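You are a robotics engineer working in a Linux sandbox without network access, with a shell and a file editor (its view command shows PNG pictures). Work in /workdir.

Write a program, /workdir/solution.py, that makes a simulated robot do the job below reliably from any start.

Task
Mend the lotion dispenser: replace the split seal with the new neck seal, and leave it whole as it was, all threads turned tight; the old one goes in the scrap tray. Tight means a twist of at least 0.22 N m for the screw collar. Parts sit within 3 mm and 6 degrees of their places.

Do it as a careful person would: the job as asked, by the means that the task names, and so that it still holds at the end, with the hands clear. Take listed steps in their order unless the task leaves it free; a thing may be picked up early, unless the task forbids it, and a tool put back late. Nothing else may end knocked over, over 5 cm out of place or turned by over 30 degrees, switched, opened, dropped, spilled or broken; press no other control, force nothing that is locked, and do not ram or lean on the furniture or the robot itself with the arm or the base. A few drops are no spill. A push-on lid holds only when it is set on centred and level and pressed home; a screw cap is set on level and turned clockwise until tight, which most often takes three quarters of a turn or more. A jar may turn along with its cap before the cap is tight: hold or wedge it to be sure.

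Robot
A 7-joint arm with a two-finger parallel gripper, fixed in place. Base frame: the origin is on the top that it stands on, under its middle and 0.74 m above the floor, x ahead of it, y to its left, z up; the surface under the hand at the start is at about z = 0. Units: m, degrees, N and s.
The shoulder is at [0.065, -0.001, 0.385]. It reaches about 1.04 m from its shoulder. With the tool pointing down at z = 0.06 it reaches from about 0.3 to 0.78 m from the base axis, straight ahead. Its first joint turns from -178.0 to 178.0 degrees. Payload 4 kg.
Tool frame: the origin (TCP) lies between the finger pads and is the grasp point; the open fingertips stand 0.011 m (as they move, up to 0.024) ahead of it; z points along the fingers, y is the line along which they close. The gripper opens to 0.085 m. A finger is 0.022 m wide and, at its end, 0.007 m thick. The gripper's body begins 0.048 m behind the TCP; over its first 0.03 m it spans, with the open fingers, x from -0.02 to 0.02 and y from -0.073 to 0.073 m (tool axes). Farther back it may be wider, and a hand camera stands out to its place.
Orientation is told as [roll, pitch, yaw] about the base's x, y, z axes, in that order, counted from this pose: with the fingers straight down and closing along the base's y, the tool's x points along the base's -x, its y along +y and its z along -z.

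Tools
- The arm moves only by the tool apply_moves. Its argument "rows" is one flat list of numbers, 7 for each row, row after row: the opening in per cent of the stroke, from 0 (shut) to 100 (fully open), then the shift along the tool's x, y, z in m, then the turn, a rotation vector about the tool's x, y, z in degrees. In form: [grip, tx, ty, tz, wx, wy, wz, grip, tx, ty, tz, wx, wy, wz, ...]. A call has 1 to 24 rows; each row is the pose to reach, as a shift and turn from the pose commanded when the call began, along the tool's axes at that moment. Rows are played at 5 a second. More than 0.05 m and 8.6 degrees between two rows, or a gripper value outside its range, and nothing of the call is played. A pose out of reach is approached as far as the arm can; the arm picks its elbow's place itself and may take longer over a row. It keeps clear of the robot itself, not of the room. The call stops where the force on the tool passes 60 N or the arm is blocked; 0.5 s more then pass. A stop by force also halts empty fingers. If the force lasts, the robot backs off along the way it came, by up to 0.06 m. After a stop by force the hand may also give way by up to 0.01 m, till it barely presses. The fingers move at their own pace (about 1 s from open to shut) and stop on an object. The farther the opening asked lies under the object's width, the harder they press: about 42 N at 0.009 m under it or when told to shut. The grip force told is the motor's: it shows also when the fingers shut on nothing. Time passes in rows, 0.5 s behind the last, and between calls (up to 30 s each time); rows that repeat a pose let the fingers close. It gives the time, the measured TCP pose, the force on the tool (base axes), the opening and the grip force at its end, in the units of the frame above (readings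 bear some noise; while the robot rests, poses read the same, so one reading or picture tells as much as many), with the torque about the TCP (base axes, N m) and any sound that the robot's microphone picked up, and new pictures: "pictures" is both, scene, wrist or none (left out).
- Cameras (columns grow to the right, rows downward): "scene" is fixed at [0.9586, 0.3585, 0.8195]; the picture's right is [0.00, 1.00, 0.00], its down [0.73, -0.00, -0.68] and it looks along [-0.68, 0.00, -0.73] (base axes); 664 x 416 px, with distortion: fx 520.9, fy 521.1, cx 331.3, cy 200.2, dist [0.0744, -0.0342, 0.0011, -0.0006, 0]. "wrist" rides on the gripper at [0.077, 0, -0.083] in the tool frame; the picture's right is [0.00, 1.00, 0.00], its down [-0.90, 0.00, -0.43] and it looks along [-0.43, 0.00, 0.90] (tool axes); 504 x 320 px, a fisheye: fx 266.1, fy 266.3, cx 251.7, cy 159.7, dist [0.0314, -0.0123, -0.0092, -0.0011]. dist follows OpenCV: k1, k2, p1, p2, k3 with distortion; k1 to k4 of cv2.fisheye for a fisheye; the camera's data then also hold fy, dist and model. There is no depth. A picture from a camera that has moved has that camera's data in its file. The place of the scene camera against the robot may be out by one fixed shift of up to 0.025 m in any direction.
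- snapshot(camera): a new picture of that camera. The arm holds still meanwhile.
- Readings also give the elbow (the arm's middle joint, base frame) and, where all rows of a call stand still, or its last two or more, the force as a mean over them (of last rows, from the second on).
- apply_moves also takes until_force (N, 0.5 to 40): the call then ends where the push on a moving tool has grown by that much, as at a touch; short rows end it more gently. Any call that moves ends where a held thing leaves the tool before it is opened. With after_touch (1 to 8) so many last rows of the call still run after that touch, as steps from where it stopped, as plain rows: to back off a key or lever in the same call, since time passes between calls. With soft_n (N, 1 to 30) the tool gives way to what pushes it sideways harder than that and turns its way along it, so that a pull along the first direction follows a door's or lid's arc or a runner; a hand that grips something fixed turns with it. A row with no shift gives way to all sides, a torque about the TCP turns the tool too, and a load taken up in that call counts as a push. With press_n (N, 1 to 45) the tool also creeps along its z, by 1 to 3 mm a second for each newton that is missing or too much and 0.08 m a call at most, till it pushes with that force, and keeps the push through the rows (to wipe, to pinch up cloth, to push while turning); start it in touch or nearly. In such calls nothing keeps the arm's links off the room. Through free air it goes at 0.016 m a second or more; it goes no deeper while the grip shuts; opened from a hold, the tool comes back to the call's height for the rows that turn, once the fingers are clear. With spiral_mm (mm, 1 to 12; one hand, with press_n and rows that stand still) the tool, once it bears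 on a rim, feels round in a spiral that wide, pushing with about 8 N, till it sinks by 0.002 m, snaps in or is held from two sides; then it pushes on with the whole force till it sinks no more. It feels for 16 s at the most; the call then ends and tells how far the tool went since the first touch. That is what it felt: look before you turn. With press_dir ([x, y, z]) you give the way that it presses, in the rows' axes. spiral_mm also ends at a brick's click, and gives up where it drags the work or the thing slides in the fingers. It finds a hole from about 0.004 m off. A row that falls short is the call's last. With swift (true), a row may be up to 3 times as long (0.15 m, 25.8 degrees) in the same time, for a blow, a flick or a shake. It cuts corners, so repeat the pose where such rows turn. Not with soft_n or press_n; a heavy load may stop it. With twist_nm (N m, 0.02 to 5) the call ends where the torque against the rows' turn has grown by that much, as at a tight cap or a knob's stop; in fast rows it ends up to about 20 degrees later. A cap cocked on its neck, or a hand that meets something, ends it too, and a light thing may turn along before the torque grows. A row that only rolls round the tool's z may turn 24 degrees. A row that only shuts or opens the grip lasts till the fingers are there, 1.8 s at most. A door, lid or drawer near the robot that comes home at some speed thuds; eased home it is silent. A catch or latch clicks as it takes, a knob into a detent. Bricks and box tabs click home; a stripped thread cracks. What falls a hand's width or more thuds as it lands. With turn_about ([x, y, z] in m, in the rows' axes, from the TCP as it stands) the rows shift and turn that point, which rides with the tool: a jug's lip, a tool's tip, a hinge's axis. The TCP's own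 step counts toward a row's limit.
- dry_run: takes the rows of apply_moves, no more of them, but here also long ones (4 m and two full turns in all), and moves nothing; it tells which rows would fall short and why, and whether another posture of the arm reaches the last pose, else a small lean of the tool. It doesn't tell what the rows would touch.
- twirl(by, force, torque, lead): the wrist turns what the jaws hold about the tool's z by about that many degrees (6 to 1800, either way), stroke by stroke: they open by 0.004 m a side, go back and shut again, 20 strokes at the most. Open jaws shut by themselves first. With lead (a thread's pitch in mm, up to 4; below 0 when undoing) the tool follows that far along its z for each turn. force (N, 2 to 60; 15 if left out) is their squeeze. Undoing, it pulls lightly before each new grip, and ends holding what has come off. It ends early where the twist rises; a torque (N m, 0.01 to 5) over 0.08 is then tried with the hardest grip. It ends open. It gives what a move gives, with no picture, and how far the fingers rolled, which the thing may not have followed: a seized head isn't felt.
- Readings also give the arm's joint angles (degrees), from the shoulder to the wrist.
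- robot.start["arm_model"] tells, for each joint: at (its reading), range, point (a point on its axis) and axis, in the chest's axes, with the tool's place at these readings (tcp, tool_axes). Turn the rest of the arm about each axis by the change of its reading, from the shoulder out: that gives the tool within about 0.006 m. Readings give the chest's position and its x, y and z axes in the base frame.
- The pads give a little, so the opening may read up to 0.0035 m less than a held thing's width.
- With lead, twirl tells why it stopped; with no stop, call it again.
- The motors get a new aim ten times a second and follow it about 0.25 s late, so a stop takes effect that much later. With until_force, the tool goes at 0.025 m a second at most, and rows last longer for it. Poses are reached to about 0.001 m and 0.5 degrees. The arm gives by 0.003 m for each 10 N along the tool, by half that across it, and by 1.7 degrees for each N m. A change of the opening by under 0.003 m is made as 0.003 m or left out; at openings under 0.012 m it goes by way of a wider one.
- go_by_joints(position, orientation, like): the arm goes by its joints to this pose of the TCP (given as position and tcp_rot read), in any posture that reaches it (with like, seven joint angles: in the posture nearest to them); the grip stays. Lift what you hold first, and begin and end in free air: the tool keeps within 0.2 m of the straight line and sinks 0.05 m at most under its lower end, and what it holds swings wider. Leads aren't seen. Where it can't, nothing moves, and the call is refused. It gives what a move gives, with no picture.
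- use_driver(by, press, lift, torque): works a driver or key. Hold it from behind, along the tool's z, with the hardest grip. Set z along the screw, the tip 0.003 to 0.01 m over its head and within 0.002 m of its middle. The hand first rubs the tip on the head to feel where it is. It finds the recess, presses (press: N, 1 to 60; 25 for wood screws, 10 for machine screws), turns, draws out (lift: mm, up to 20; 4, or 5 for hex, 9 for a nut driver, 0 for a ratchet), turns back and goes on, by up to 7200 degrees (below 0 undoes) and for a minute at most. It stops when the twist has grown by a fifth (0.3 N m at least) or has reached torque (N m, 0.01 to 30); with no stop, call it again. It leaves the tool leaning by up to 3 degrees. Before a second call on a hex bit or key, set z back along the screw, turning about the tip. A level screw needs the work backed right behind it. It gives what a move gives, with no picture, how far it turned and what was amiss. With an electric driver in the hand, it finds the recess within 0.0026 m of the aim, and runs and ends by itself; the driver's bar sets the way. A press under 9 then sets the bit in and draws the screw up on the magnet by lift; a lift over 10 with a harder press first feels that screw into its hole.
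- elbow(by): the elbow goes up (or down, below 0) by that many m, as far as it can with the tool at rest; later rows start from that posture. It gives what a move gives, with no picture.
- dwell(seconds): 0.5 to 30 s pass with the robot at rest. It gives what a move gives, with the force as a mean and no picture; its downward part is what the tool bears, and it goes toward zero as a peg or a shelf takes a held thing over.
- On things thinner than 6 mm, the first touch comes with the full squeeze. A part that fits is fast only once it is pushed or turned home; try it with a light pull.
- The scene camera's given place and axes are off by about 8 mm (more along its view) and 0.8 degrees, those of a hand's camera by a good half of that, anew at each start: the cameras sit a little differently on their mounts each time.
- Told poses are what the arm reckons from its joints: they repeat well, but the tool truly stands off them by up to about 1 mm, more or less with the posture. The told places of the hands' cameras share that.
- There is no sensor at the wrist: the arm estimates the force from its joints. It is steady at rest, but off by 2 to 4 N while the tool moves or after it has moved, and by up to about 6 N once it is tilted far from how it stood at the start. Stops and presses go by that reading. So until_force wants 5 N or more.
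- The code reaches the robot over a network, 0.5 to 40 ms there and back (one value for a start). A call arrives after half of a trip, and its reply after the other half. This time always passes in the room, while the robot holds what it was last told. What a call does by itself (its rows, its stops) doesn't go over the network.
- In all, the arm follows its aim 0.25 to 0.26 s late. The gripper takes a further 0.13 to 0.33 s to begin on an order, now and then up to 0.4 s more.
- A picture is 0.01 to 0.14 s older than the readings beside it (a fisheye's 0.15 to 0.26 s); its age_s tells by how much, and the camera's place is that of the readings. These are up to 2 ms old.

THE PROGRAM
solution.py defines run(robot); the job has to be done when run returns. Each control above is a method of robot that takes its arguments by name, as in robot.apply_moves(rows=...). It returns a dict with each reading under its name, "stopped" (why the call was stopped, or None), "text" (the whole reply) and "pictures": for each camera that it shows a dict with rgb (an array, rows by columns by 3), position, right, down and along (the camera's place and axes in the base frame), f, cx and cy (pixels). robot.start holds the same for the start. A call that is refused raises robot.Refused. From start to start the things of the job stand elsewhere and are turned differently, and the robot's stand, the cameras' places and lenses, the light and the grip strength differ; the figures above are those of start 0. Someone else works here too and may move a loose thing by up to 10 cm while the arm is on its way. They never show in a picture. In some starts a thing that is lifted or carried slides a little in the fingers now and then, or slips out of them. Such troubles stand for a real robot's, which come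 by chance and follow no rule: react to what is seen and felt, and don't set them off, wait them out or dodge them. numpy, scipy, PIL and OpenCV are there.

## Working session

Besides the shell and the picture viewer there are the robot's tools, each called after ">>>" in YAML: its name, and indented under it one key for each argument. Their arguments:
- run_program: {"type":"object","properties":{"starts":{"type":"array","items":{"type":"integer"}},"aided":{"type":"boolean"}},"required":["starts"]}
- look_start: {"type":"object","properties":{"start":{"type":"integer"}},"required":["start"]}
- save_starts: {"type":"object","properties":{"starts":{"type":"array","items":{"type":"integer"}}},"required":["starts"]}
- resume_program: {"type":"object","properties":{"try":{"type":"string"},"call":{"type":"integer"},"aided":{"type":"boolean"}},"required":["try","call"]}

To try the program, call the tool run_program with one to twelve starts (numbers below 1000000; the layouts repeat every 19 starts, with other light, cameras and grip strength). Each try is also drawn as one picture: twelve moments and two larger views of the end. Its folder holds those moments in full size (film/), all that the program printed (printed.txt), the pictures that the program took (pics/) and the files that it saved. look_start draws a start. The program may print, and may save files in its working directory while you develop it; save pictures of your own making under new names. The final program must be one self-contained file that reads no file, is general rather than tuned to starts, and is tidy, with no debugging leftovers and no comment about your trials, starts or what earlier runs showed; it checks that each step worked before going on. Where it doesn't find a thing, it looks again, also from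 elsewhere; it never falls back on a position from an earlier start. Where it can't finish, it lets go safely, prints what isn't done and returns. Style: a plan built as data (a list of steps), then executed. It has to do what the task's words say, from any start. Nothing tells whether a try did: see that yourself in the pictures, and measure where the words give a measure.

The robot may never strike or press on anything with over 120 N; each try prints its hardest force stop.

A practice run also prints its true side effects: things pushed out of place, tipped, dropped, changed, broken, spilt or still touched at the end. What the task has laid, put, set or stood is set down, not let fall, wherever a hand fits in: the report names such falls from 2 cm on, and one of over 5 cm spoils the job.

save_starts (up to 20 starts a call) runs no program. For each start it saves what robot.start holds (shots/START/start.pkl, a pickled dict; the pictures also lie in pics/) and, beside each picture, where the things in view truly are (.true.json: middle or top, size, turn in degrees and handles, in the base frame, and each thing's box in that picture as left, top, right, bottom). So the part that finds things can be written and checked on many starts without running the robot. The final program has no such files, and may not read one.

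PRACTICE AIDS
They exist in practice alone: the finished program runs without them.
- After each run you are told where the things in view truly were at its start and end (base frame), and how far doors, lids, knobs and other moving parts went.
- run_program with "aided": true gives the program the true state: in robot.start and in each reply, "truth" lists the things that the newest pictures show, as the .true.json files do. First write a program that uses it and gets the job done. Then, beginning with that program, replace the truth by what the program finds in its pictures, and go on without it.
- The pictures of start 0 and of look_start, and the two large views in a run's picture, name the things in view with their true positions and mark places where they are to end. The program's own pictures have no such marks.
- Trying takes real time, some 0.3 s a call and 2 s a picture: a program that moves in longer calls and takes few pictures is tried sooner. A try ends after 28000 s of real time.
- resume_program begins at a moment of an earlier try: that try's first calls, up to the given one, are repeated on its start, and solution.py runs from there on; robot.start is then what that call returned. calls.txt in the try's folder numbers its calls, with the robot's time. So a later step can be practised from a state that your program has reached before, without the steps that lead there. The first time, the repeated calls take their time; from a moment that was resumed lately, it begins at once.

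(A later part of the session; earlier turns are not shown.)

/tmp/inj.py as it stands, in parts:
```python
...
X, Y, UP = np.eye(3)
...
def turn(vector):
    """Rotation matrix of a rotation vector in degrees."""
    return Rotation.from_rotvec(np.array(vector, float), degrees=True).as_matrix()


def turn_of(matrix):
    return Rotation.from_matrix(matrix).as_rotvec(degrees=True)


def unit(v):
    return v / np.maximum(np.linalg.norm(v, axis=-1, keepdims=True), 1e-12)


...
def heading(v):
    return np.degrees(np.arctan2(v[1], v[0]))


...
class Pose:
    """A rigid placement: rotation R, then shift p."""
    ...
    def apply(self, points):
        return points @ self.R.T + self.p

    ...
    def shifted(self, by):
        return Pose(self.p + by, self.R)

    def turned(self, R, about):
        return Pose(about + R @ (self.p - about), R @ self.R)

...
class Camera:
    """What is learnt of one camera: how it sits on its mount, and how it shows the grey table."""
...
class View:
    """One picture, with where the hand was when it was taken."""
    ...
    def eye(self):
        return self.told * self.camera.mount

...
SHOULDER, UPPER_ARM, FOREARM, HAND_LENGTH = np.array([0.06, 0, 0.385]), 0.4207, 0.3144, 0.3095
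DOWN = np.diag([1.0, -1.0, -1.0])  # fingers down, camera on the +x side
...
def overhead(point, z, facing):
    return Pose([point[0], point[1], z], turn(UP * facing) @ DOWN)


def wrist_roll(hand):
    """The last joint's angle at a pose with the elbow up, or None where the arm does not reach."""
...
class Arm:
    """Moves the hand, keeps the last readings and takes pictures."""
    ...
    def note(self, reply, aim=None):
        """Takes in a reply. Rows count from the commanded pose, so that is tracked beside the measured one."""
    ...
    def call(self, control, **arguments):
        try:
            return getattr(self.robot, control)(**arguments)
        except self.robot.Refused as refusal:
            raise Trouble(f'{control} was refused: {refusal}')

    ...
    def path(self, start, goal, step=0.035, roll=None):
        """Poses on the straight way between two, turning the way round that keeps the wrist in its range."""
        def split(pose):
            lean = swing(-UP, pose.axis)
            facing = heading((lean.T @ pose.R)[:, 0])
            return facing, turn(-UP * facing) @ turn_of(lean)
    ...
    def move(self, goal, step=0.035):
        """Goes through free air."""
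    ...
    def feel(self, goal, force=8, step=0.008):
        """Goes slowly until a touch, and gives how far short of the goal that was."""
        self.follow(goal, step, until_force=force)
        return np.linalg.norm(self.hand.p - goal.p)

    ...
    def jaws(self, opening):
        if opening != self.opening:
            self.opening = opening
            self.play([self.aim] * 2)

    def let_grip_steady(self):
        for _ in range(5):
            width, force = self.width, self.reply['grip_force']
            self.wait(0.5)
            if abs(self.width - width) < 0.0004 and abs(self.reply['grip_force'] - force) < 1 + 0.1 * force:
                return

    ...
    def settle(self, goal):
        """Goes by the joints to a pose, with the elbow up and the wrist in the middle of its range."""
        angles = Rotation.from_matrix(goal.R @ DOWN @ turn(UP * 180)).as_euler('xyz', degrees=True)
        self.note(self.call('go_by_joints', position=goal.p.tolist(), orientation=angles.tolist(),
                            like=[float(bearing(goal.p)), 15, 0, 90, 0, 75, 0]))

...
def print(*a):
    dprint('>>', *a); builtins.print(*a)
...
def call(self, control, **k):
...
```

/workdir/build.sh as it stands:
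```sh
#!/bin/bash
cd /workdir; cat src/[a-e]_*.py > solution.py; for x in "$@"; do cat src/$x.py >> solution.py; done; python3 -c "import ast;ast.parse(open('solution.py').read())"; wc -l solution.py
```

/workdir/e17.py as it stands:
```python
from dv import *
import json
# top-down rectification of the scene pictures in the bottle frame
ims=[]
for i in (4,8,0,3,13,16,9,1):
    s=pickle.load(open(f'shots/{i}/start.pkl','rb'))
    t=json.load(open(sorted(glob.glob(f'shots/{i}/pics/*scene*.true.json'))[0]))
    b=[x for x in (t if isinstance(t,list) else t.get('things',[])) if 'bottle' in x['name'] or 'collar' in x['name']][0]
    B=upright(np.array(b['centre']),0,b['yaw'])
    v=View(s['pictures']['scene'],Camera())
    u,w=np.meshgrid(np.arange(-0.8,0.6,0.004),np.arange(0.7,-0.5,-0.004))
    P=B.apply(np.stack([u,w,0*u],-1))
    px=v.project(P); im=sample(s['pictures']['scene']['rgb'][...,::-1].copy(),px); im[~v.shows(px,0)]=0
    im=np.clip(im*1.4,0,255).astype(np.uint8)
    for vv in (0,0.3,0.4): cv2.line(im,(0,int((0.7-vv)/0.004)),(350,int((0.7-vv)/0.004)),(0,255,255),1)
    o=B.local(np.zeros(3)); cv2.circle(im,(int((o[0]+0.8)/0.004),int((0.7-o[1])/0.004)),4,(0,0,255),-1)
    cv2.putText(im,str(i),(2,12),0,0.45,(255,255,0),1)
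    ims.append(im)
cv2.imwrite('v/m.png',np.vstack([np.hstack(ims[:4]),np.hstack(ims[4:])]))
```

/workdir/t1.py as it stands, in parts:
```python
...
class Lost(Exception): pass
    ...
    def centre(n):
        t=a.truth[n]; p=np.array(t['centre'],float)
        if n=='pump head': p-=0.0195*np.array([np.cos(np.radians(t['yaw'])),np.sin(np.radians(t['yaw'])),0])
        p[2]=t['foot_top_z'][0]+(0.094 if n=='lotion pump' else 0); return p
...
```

View /workdir/v/m.png

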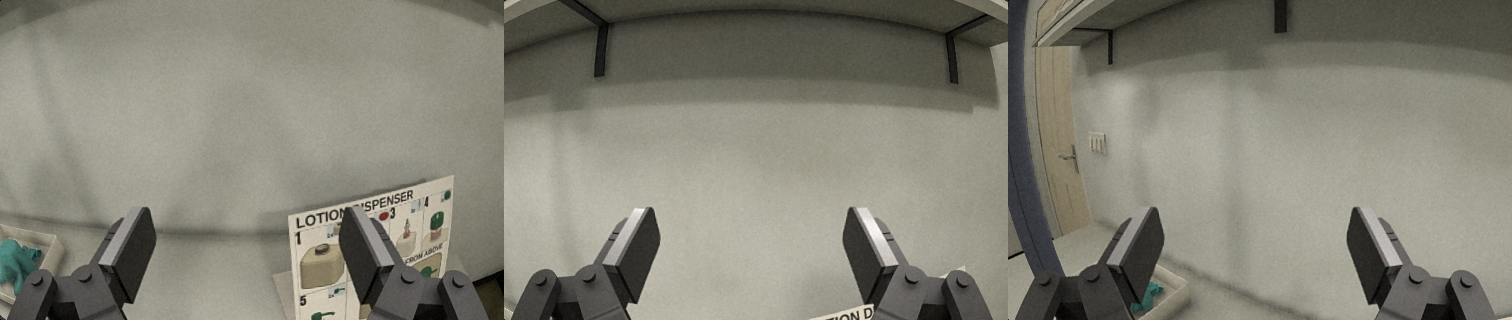

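```bash
cd /workdir && cat > e18.py <<'EOF'
from dv import *
import json
def load(f):
    d=json.load(open(f.replace('.png','.json'))); d['rgb']=cv2.imread(f)[...,::-1]
    return View(d,Camera())
V=[load(f'runs/027_start1/pics/{n}_wrist.png') for n in ('006','009','013')]
def ray(v,px):
    K=np.array([[v.focal[0],0,v.centre[0]],[0,v.focal[1],v.centre[1]],[0,0,1]])
    f=cv2.fisheye.undistortPoints(np.array(px,float).reshape(-1,1,2),K,v.dist).reshape(-1,2)
    return np.c_[f,np.ones(len(f))]@v.eye.R.T
def on_wall(v,px,y=0.59):
    r=ray(v,px); return v.eye.p+r*((y-v.eye.p[1])/r[:,1])[:,None]
print(V[1].eye.p)
print('bracket top/bottom', on_wall(V[1],[(98,24),(96,76),(446,35),(449,83),(250,9)]).round(3))
print('bracket', on_wall(V[2],[(273,32),(102,31),(102,63)]).round(3))
im=[cv2.resize(cv2.imread(f'runs/027_start1/pics/{n}_wrist.png'),None,fx=2.5,fy=2.5)[:330] for n in ('009','013')]
cv2.imwrite('v/m.png',np.clip(np.vstack(im)*1.5,0,255).astype(np.uint8))
EOF
python3 e18.py
```

```text
[0.4501 0.0955 0.5437]
bracket top/bottom [[0.117 0.59  0.79 ]
 [0.125 0.59  0.67 ]
 [0.907 0.59  0.792]
 [0.9   0.59  0.673]
 [0.447 0.59  0.792]]
bracket [[ 0.124  0.59   0.673]
 [-0.513  0.59   0.788]
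 [-0.512  0.59   0.674]]
```

View /workdir/v/m.png

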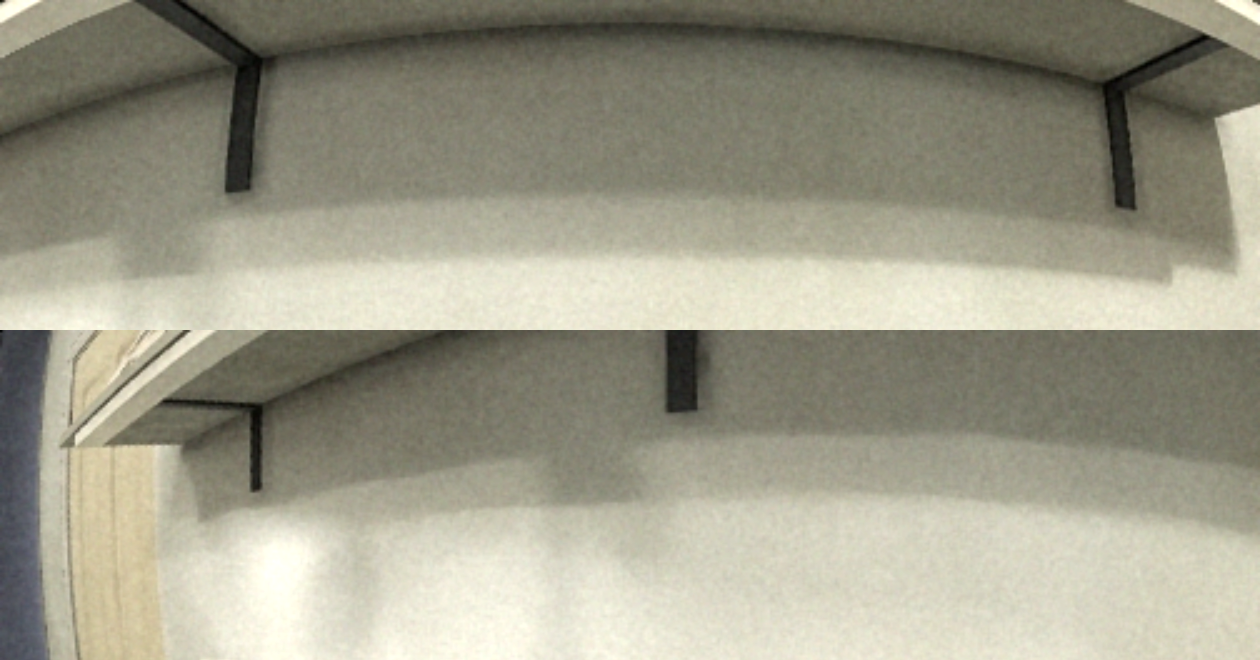

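```bash
cd /workdir && cat >> e18.py <<'EOF'
def on_z(v,px,z):
    r=ray(v,px); return v.eye.p+r*((z-v.eye.p[2])/r[:,2])[:,None]
print('front edge', on_z(V[1],np.array([(0,55),(100,3),(1130,3),(1255,55)])/2.5,0.792).round(3))
print('front edge', on_z(V[2],np.array([(95,115),(250,3)])/2.5,0.792).round(3))
EOF
python3 e18.py | tail -7
```

```text
 [-0.512  0.59   0.674]]
front edge [[-0.067  0.442  0.792]
 [ 0.074  0.434  0.792]
 [ 0.803  0.442  0.792]
 [ 0.956  0.436  0.792]]
front edge [[-0.798  0.433  0.792]
 [-0.243  0.432  0.792]]
```

```bash
cd /workdir && cat > src/y_exp.py <<'EOF'


def run(robot):
    arm = Arm(robot)
    arm.settle(overhead((0.45, 0.1), 0.42, 12))
    arm.jaws(0.0)
    for x in (0.4, 0.25, 0.125):
        for z in (0.4, 0.5, 0.58, 0.64, 0.7, 0.76):
            hand = overhead((x, 0.28), z, 90); hand = hand.turned(turn(hand.R[:, 1] * 90), hand.p)
            if x < 0.2: hand = hand.turned(turn(UP * 30), hand.p)
            try:
                arm.move(hand)
                arm.feel(hand.shifted(0.33 * Y), 6, 0.02)
                print(x, z, np.round(arm.hand.p + 0.024 * arm.hand.axis - (0.5, 0.16, 0), 3), arm.stopped[:60], arm.fell_short)
                arm.move(hand)
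            except Trouble as t: print(x, z, t)
EOF
./build.sh y_exp
```

```text
1586 solution.py
```

>>> run_program:
  starts: [1]
  aided: true

```text
start 1: the program ran to its end; ended at 230 s after 54 calls; force stops 0; side effects: none; picture: runs/028_start1/film.png
truly, at the start (base frame, m): neck seal middle [0.588, 0.044, 0.008], turned 134.0 degrees; lotion pump middle [0.5, 0.16, 0.12], turned 0.0 degrees; screw collar middle [0.5, 0.16, 0.135], turned 0.0 degrees; pump head middle [0.52, 0.16, 0.189], turned 0.0 degrees; scrap top [0.749, 0.117, 0.004], turned 9.0 degrees; bulk lotion bottle middle [0.5, 0.16, 0.069], turned 0.0 degrees
truly, at the end (base frame, m): neck seal middle [0.588, 0.044, 0.008], turned 134.0 degrees; lotion pump middle [0.5, 0.16, 0.12], turned 0.0 degrees; screw collar middle [0.5, 0.16, 0.135], turned 0.0 degrees; pump head middle [0.52, 0.16, 0.189], turned 0.0 degrees; scrap top [0.749, 0.117, 0.004], turned 9.0 degrees
0.4 0.4 [-0.101  0.44   0.4  ] stopped in row 16: the force on the tool changed by as much  False
0.4 0.5 [-0.101  0.44   0.5  ] stopped in row 16: the force on the tool changed by as much  False
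0.4 0.58 [-0.102  0.44   0.579] stopped in row 16: the force on the tool changed by as much  False
0.4 0.64 [-0.101  0.44   0.639] stopped in row 16: the force on the tool changed by as much  False
0.4 0.7 [-0.1    0.322  0.7  ] stopped in row 10: the force on the tool changed by as much  False
0.4 0.76 [-0.1    0.254  0.759] stopped in row 6: the force on the tool changed by as much a False
0.25 0.4 the arm does not reach there
0.25 0.5 the arm does not reach there
0.25 0.58 [-0.251  0.44   0.58 ] stopped in row 16: the force on the tool changed by as much  False
0.25 0.64 [-0.249  0.44   0.64 ] stopped in row 16: the force on the tool changed by as much  False
0.25 0.7 [-0.249  0.322  0.701] stopped in row 10: the force on the tool changed by as much  False
0.25 0.76 [-0.251  0.215  0.76 ] stopped in row 5: the force on the tool changed by as much a False
0.125 0.4 the arm does not reach there
0.125 0.5 [-0.387  0.438  0.499] stopped in row 16: the force on the tool changed by as much  False
0.125 0.58 [-0.387  0.438  0.58 ] stopped in row 16: the force on the tool changed by as much  False
0.125 0.64 [-0.388  0.438  0.64 ] stopped in row 16: the force on the tool changed by as much  False
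0.125 0.7 [-0.387  0.302  0.701] stopped in row 9: the force on the tool changed by as much a False
0.125 0.76 [-0.386  0.213  0.759] stopped in row 5: the force on the tool changed by as much a False
```

```bash
cd /workdir
cat > src/y_exp.py <<'EOF'


def posture(hand):
    wrist = hand.p - HAND_LENGTH * hand.axis - SHOULDER
    span = np.linalg.norm(wrist)
    side, along = unit(np.cross(UP, wrist)), (UPPER_ARM ** 2 + span ** 2 - FOREARM ** 2) / (2 * span)
    elbow = unit(wrist) * along + np.cross(unit(wrist), side) * np.sqrt(UPPER_ARM ** 2 - along ** 2)
    fore = unit(wrist - elbow)
    hinge = unit(np.cross(fore, hand.axis)); hinge *= 1 if hinge @ side >= 0 else -1
    def about(axis, a, b): return np.degrees(np.arctan2(np.cross(a, b) @ axis, a @ b))
    return np.array([heading(wrist), about(side, UP, elbow), 0, about(side, elbow, fore), about(-fore, side, hinge), about(hinge, fore, hand.axis), about(-hand.axis, hinge, -hand.R[:, 1])]), elbow + SHOULDER

def run(robot):
    arm = Arm(robot)
    base = overhead((0.42, -0.05), 0.33, -8)
    def show(tag, hand):
        q, e = posture(hand); r = arm.reply
        print(tag, r['t'], np.round(q).astype(int).tolist(), np.round(r['joint angles']).astype(int).tolist(), np.round(np.array(r['elbow']) - e, 2), round(np.linalg.norm(arm.hand.p - hand.p), 3))
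    for facing, lean in ((90, 55), (90, -50), (0, 55), (0, -45), (140, 50), (-130, -45), (40, 45)):
        arm.settle(base)
        hand = overhead(base.p, 0.3, facing); hand = hand.turned(turn(hand.R[:, 1] * lean), hand.p)
        print(facing, lean, wrist_roll(hand))
        if wrist_roll(hand) is None: continue
        try:
            arm.move(hand); show(' cart', hand)
            arm.note(arm.call('elbow', by=0.3)); show(' elbw', hand)
            arm.move(hand.shifted(-0.2 * UP)); show(' down', hand.shifted(-0.2 * UP))
            arm.move(hand); arm.settle(base)
        except Trouble as t: print(t)
        try:
            angles = Rotation.from_matrix(hand.R @ DOWN @ turn(UP * 180)).as_euler('xyz', degrees=True)
            arm.note(arm.call('go_by_joints', position=hand.p.tolist(), orientation=angles.tolist(), like=posture(hand)[0].tolist())); show(' join', hand)
        except Trouble as t: print(t)
EOF
./build.sh y_exp; sed -i 's/for i in (4,8,0,3,13,16,9,1)/for i in (2,5,6,7,10,11,12,14,15,17,18,4)/; s/np.hstack(ims\[4:\])\]/np.hstack(ims[4:8]),np.hstack(ims[8:])]/; s/(0,0.3,0.4)/(0,0.44)/' e17.py; python3 e17.py
```

```text
1603 solution.py
```

>>> run_program:
  starts: [18]
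  aided: true

```text
start 18: the program ran to its end; ended at 159 s after 45 calls; force stops 0; side effects: none; picture: runs/029_start18/film.png
truly, at the start (base frame, m): neck seal middle [0.689, 0.256, 0.008], turned 52.0 degrees; lotion pump middle [0.55, 0.21, 0.12], turned 0.0 degrees; screw collar middle [0.55, 0.21, 0.135], turned 0.0 degrees; pump head middle [0.57, 0.21, 0.189], turned 0.0 degrees; scrap top [0.759, 0.129, 0.004], turned 56.0 degrees
truly, at the end (base frame, m): neck seal middle [0.689, 0.256, 0.008], turned 52.0 degrees; lotion pump middle [0.55, 0.21, 0.12], turned 0.0 degrees; screw collar middle [0.55, 0.21, 0.135], turned 0.0 degrees; pump head middle [0.57, 0.21, 0.189], turned 0.0 degrees; scrap top [0.759, 0.129, 0.004], turned 56.0 degrees; bulk lotion bottle middle [0.55, 0.21, 0.069], turned 0.0 degrees
51695396
 cart 12.1 [-40, 39, 0, 100, -39, 85, 150] [-67, 47, -43, 99, -18, 72, 126] [-0.09 -0.11 -0.04] 0.001
 elbw 13.8 [-40, 39, 0, 100, -39, 85, 150] [-50, 40, -16, 100, -33, 80, 142] [-0.04 -0.04 -0.  ] 0.0
 down 15.6 [-40, 63, 0, 99, -43, 67, 165] [-50, 64, -14, 99, -32, 61, 156] [-0.04 -0.05 -0.01] 0.001
 join 34.0 [-40, 39, 0, 100, -39, 85, 150] [-40, 39, 1, 100, -39, 86, 150] [-0. -0. -0.] 0.001
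90 -50 34.594584215356576
 cart 46.7 [27, 30, 0, 112, 45, 73, 35] [9, 34, -26, 111, 53, 83, 25] [ 0.04 -0.07 -0.01] 0.001
 elbw 47.9 [27, 30, 0, 112, 45, 73, 35] [17, 32, -15, 111, 50, 78, 29] [ 0.02 -0.04 -0.  ] 0.001
 down 49.6 [27, 58, 0, 113, 56, 55, 10] [21, 59, -8, 113, 62, 61, 6] [ 0.02 -0.04 -0.  ] 0.001
 join 57.2 [27, 30, 0, 112, 45, 73, 35] [27, 30, -1, 112, 46, 73, 35] [ 0.   -0.01  0.  ] 0.001
0 55 None
0 -45 4.467138105727305
 cart 62.7 [-5, 47, 0, 72, 4, 106, 4] [-12, 48, -12, 72, 9, 106, -2] [-0.   -0.04 -0.  ] 0.001
 elbw 63.5 [-5, 47, 0, 72, 4, 106, 4] [-11, 48, -12, 72, 9, 106, -2] [-0.   -0.04 -0.  ] 0.001
 down 65.2 [-5, 65, 0, 76, 4, 84, 3] [-11, 66, -11, 75, 11, 85, -4] [-0.   -0.04 -0.01] 0.001
 join 73.0 [-5, 47, 0, 72, 4, 106, 4] [-5, 47, 0, 72, 4, 106, 4] [-0.   -0.01  0.  ] 0.0
140 50 162.95952654767848
 cart 82.0 [-20, 48, 0, 74, -15, 106, 163] [-39, 54, -38, 73, 2, 103, 142] [-0.03 -0.11 -0.03] 0.001
 elbw 83.5 [-20, 48, 0, 74, -15, 106, 163] [-28, 49, -15, 74, -9, 104, 155] [-0.02 -0.05 -0.  ] 0.0
 down 85.2 [-20, 67, 0, 76, -15, 86, 168] [-27, 68, -12, 75, -6, 84, 161] [-0.02 -0.04 -0.01] 0.001
 join 104.8 [-20, 48, 0, 74, -15, 106, 163] [-21, 48, -1, 74, -15, 105, 162] [-0.   -0.01  0.  ] 0.0
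-130 -45 -40.969846658844986
 cart 119.1 [-45, 19, 0, 128, -58, 56, -41] [-43, 19, 2, 128, -59, 57, -40] [-0. -0. -0.] 0.001
 elbw 120.0 [-45, 19, 0, 128, -58, 56, -41] [-43, 19, 2, 128, -59, 57, -40] [-0. -0. -0.] 0.001
 down 121.7 [-45, 54, 0, 132, 89, -45, -172] [-48, 54, -3, 132, -91, 42, 8] [-0.02 -0.02 -0.  ] 0.001
 join 131.0 [-45, 19, 0, 128, -58, 56, -41] [-44, 19, 2, 128, -58, 57, -41] [-0. -0. -0.] 0.001
40 45 139.0413078216533
 cart 138.1 [-45, 15, 0, 134, -67, 50, 139] [-86, 24, -53, 133, -52, 32, 123] [-0.08 -0.09 -0.02] 0.001
 elbw 139.7 [-45, 15, 0, 134, -67, 50, 139] [-68, 18, -28, 134, -62, 42, 134] [-0.04 -0.04 -0.  ] 0.0
 down 142.9 [-45, 55, 0, 138, 72, -48, 19] [-84, 77, -55, 138, -33, -17, 131] [-0.21 -0.16 -0.14] 0.0
 join 159.2 [-45, 15, 0, 134, -67, 50, 139] [-45, 15, 0, 134, -67, 50, 139] [-0. -0. -0.] 0.001
```

View /workdir/v/m.png

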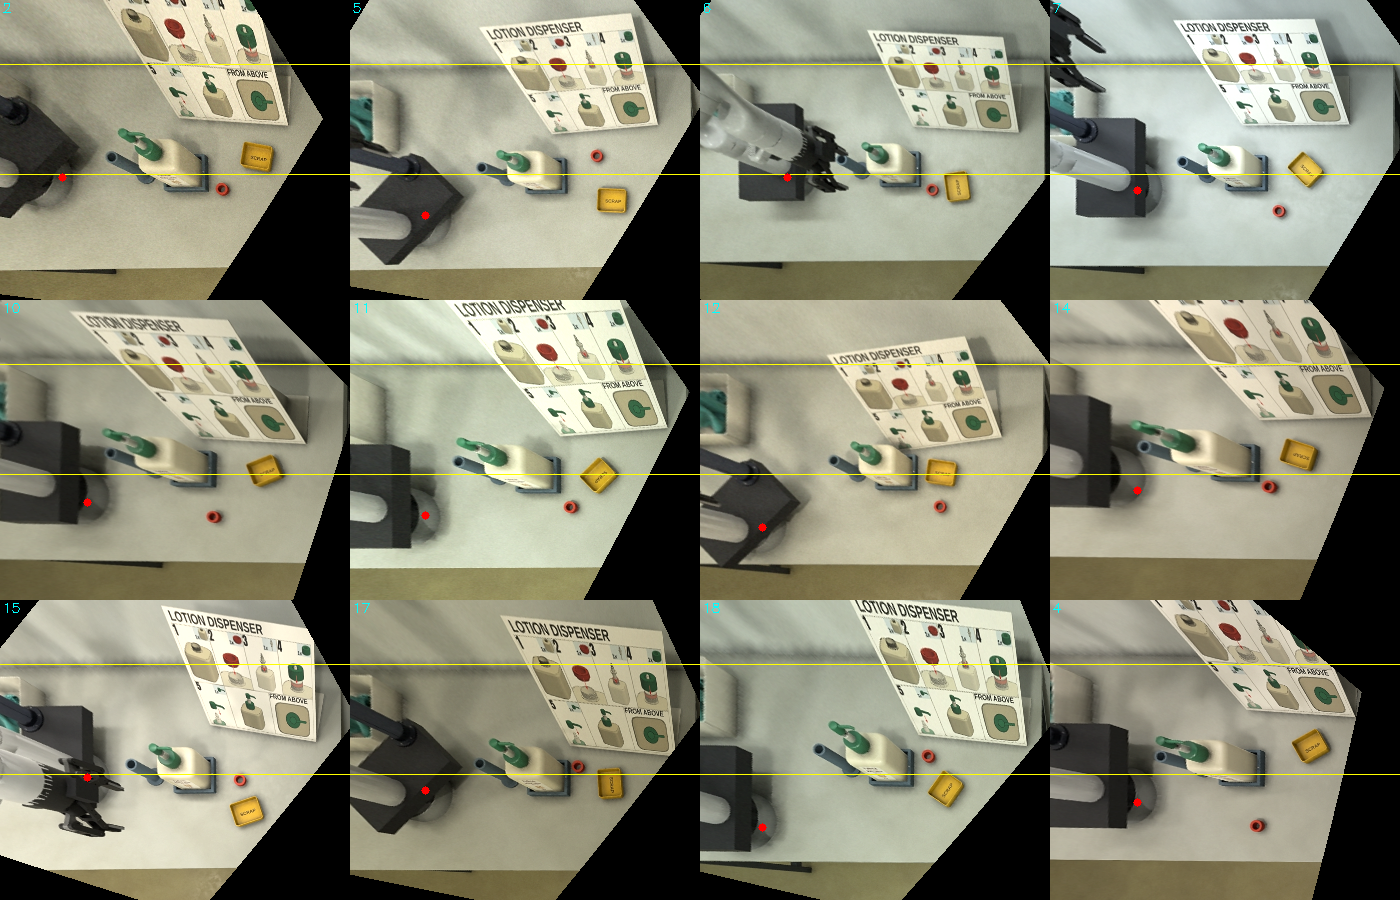

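```bash
cd /workdir && cat > e19.py <<'EOF'
from dv import *
s=pickle.load(open('shots/18/start.pkl','rb')); M=s['arm_model']
chest=Pose(s['chest position'],np.array(s['chest axes']).T)
P0=chest.apply(np.array(M['point'])); A0=np.array(M['axis'])@chest.R.T; T0=chest*Pose(M['tcp'],np.array(M['tool_axes']).T); q0=np.array(M['at'])
def fk(q):
    T=Pose(); P=[];A=[]
    for p,a,d in zip(P0,A0,q-q0):
        P.append(T.apply(p)); A.append(T.R@a); T=T*Pose().turned(turn(unit(a)*d),p)
    return T*T0,np.array(P),np.array(A)
def sim(q,poses,W=np.ones(7),lam=1e-4,k=0,sub=3):
    q=np.array(q,float)
    for g in poses:
        for _ in range(sub):
            T,P,A=fk(q); J=np.vstack([np.cross(A,T.p-P).T,0.3*A.T])
            e=np.r_[g.p-T.p,0.3*np.radians(turn_of(g.R@T.R.T))]
            Ji=(J*W).T@np.linalg.inv((J*W)@J.T+lam*np.eye(6))
            q+=np.degrees(Ji@e)+k*(np.eye(7)-Ji@J)@(-q*np.array([0,0,1,0,1,0,0]))
    return q
class F: pass
arm=Arm.__new__(Arm)
exec(open('src/y_exp.py').read().split('def run')[0])
base = overhead((0.42, -0.05), 0.33, -8)
data=[((90,55),[-67, 47, -43, 99, -18, 72, 126]),((90,-50),[9, 34, -26, 111, 53, 83, 25]),((0,-45),[-12, 48, -12, 72, 9, 106, -2]),((140,50),[-39, 54, -38, 73, 2, 103, 142]),((-130,-45),[-43, 19, 2, 128, -59, 57, -40]),((40,45),[-86, 24, -53, 133, -52, 32, 123])]
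if __name__=='__main__':
  for (facing,lean),qq in data:
    hand = overhead(base.p, 0.3, facing); hand = hand.turned(turn(hand.R[:, 1] * lean), hand.p)
    q=sim(posture(base)[0],[base])
    print(qq, posture(hand)[0].round().tolist(), sim(q,arm.path(base,hand,roll=q[6])).round().tolist())
  hand = overhead(base.p, 0.3, 40); hand = hand.turned(turn(hand.R[:, 1] * 45), hand.p)
  print(sim([-68, 18, -28, 134, -62, 42, 134],arm.path(hand,hand.shifted(-0.2*UP),roll=134)).round(),[-84, 77, -55, 138, -33, -17, 131])
  hand = overhead(base.p, 0.3, -130); hand = hand.turned(turn(hand.R[:, 1] * -45), hand.p)
  print(sim([-43, 19, 2, 128, -59, 57, -40],arm.path(hand,hand.shifted(-0.2*UP),roll=-40)).round(),[-48, 54, -3, 132, -91, 42, 8])
EOF
python3 e19.py
```

```text
[-67, 47, -43, 99, -18, 72, 126] [-40.0, 39.0, 0.0, 100.0, -39.0, 85.0, 150.0] [-46.0, 39.0, -9.0, 100.0, -36.0, 82.0, 146.0]
[9, 34, -26, 111, 53, 83, 25] [27.0, 30.0, 0.0, 112.0, 45.0, 73.0, 35.0] [19.0, 31.0, -12.0, 111.0, 49.0, 77.0, 30.0]
[-12, 48, -12, 72, 9, 106, -2] [-5.0, 47.0, 0.0, 72.0, 4.0, 106.0, 4.0] [-5.0, 47.0, 0.0, 73.0, 4.0, 106.0, 5.0]
[-39, 54, -38, 73, 2, 103, 142] [-20.0, 48.0, 0.0, 74.0, -15.0, 106.0, 163.0] [-31.0, 50.0, -20.0, 74.0, -7.0, 103.0, 152.0]
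[-43, 19, 2, 128, -59, 57, -40] [-45.0, 19.0, 0.0, 128.0, -58.0, 56.0, -41.0] [-32.0, 19.0, 17.0, 128.0, -61.0, 61.0, -37.0]
[-86, 24, -53, 133, -52, 32, 123] [-45.0, 15.0, 0.0, 134.0, -67.0, 50.0, 139.0] [-43.0, 15.0, 2.0, 134.0, -67.0, 51.0, 140.0]
[ -60.   58.  -20.  138. -116.   32.  209.] [-84, 77, -55, 138, -33, -17, 131]
[-47.  54.  -3. 132. -91.  42.   8.] [-48, 54, -3, 132, -91, 42, 8]
```

```bash
cd /workdir && grep -h DROP runs/018_start*/dev.txt | cut -c1-110; cat e16.py
```

```text
DROP head [0.146, -0.177, 0.011] 0 26.0 [0.065, 0.026, 0.022] [0.0, 0.022] from [0.11, -0.18, 0.0] 0.25
DROP collar [-0.144, -0.16, 0.014] 180 5.0 [0.056, 0.056, 0.028] [0.0, 0.029] from [0.03, -0.19, 0.0] 0.26
DROP pump [-0.029, -0.722, -0.723] 79 104.0 [0.043, 0.043, 0.141] [-0.762, -0.685] from [0.11, -0.18, 0.0] 0.3
DROP head [-0.19, -0.156, 0.011] 180 179.0 [0.065, 0.026, 0.022] [0.0, 0.022] from [-0.05, -0.17, 0.0] 0.25
DROP collar [0.016, -0.211, 0.014] 0 156.0 [0.056, 0.056, 0.028] [0.0, 0.029] from [-0.09, -0.18, 0.0] 0.27
DROP pump [-0.029, -0.265, 0.017] 79 16.0 [0.043, 0.043, 0.141] [-0.019, 0.053] from [-0.05, -0.17, 0.0] 0.31
DROP old seal [-0.052, -0.308, 0.008] 180 53.0 [0.045, 0.045, 0.016] [0.0, 0.016] from [-0.08, -0.17, 0.0] 0.1
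DROP new seal [-0.072, -0.196, 0.008] 180 73.0 [0.045, 0.045, 0.016] [0.0, 0.016] from [-0.08, -0.17, 0.0] 0.1
DROP head [-0.161, -0.234, 0.009] 90 -161.0 [0.065, 0.026, 0.022] [-0.009, 0.028] from [-0.04, -0.18, 0.0] 0.2
DROP collar [-0.032, -0.187, 0.014] 0 -155.0 [0.056, 0.056, 0.028] [0.0, 0.029] from [-0.05, -0.18, 0.0] 0.27
DROP pump [0.026, -0.196, 0.019] 85 119.0 [0.043, 0.043, 0.141] [-0.016, 0.054] from [-0.04, -0.18, 0.0] 0.3
DROP old seal [-0.04, -0.177, 0.033] 29 35.0 [0.045, 0.045, 0.016] [0.011, 0.056] from [-0.04, -0.2, 0.0] 0.22
DROP new seal [-0.04, -0.178, 0.05] 28 -16.0 [0.045, 0.045, 0.016] [0.031, 0.07] from [-0.04, -0.2, 0.0] 0.13
DROP head [0.074, -0.14, 0.011] 180 -133.0 [0.065, 0.026, 0.022] [0.0, 0.022] from [-0.02, -0.18, 0.0] 0.24
DROP collar [0.008, -0.19, 0.014] 0 158.0 [0.056, 0.056, 0.028] [0.0, 0.029] from [0.03, -0.18, 0.0] 0.26
DROP pump [-0.015, -0.149, 0.017] 80 -13.0 [0.043, 0.043, 0.141] [-0.021, 0.054] from [-0.02, -0.18, 0.0] 0.29
DROP old seal [-0.042, -0.136, 0.014] 23 16.0 [0.045, 0.045, 0.016] [-0.005, 0.033] from [-0.04, -0.16, 0.0] 0
DROP head [-0.113, -0.197, 0.009] 101 -83.0 [0.065, 0.026, 0.022] [-0.011, 0.03] from [-0.04, -0.17, 0.0] 0.25
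DROP collar [0.185, -2.283, -0.712] 90 -43.0 [0.056, 0.056, 0.028] [-0.747, -0.677] from [0.09, -0.18, 0.0] 0.
DROP pump [-0.067, -0.168, 0.017] 79 14.0 [0.043, 0.043, 0.141] [-0.022, 0.055] from [-0.04, -0.17, 0.0] 0.31
DROP old seal [-0.031, -0.214, 0.008] 180 -149.0 [0.045, 0.045, 0.016] [0.0, 0.016] from [-0.07, -0.16, 0.0] 0
DROP new seal [-0.072, -0.208, 0.016] 159 -116.0 [0.045, 0.045, 0.016] [0.0, 0.031] from [-0.07, -0.16, 0.0] 0
DROP head [0.014, -0.206, 0.011] 0 33.0 [0.065, 0.026, 0.022] [0.0, 0.022] from [0.03, -0.18, 0.0] 0.25
DROP collar [-0.226, -0.187, 0.014] 0 130.0 [0.056, 0.056, 0.028] [0.0, 0.029] from [-0.03, -0.18, 0.0] 0.26
DROP pump [0.049, -0.232, 0.017] 79 37.0 [0.043, 0.043, 0.141] [-0.026, 0.06] from [0.03, -0.18, 0.0] 0.31
DROP old seal [0.055, -0.149, 0.012] 169 -140.0 [0.045, 0.045, 0.016] [-0.002, 0.026] from [0.07, -0.19, 0.0] 
DROP new seal [0.087, -0.161, 0.018] 150 26.0 [0.045, 0.045, 0.016] [-0.002, 0.038] from [0.07, -0.19, 0.0] 0.
from dv import *
class R_:
    class Refused(Exception): pass
log=loadlog('017_start5'); V=[mkview(e) for e in log]
job=Job.__new__(Job); job.room=room=Room(); job.held=None; job.spout_turn=0
for v in V[:6]: v.camera=V[7].camera; room.note_table(v)
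def show(name,where,pose=None):
    if pose is not None: room.poses[name]=pose
    pose=room.poses[name]; t0=time.time()
    try: h=job.choose_grip(name,where)
    except Trouble as e: print(name,e); return
    job.held=name; job.hold=squared(name,pose,-h.R[:,1]).inverse()*h; del room.poses[name]
    st,hp=job.choose_stop(where); job.held=None; room.poses[name]=pose; t1=time.time()
    f=lambda h:f"lean {angle_between(h.axis,-UP):.0f}{'U' if h.R[2,0]>0 else 'D'} roll {wrist_roll(h):.0f}"
    print(f"{name} tilt {pose.tilt:.0f} -> {where}: pick {f(h)} | {st.where} tilt {st.pose.tilt:.0f} {f(hp)} drop {((hp*job.hold.inverse()).p[2]-st.pose.p[2])*1000:.1f} | axis pt in hand {r1(job.hold.local(PARTS[name].middle*UP)*1000)} {t1-t0:.1f}s")
for i,name,where in((8,'head','table'),(12,'collar','table'),(16,'pump','stand'),(20,'old seal','tray'),(27,'new seal','bottle'),(31,'pump','bottle'),(35,'collar','bottle'),(41,'head','bottle')):
    room.poses=dict(V[i].poses); show(name,where)
for i,name,where in((27,'new seal','bottle'),(31,'pump','bottle'),(35,'collar','bottle'),(41,'head','bottle')):
    room.poses=dict(V[i].poses); spot=room.poses['bottle'].apply(np.array([0.05,-0.2,0]))
    for up in RESTS[name]:
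        for yaw in (0,100):
            if up is UP: continue
            show(name,where,resting(name,up,spot,yaw))
```

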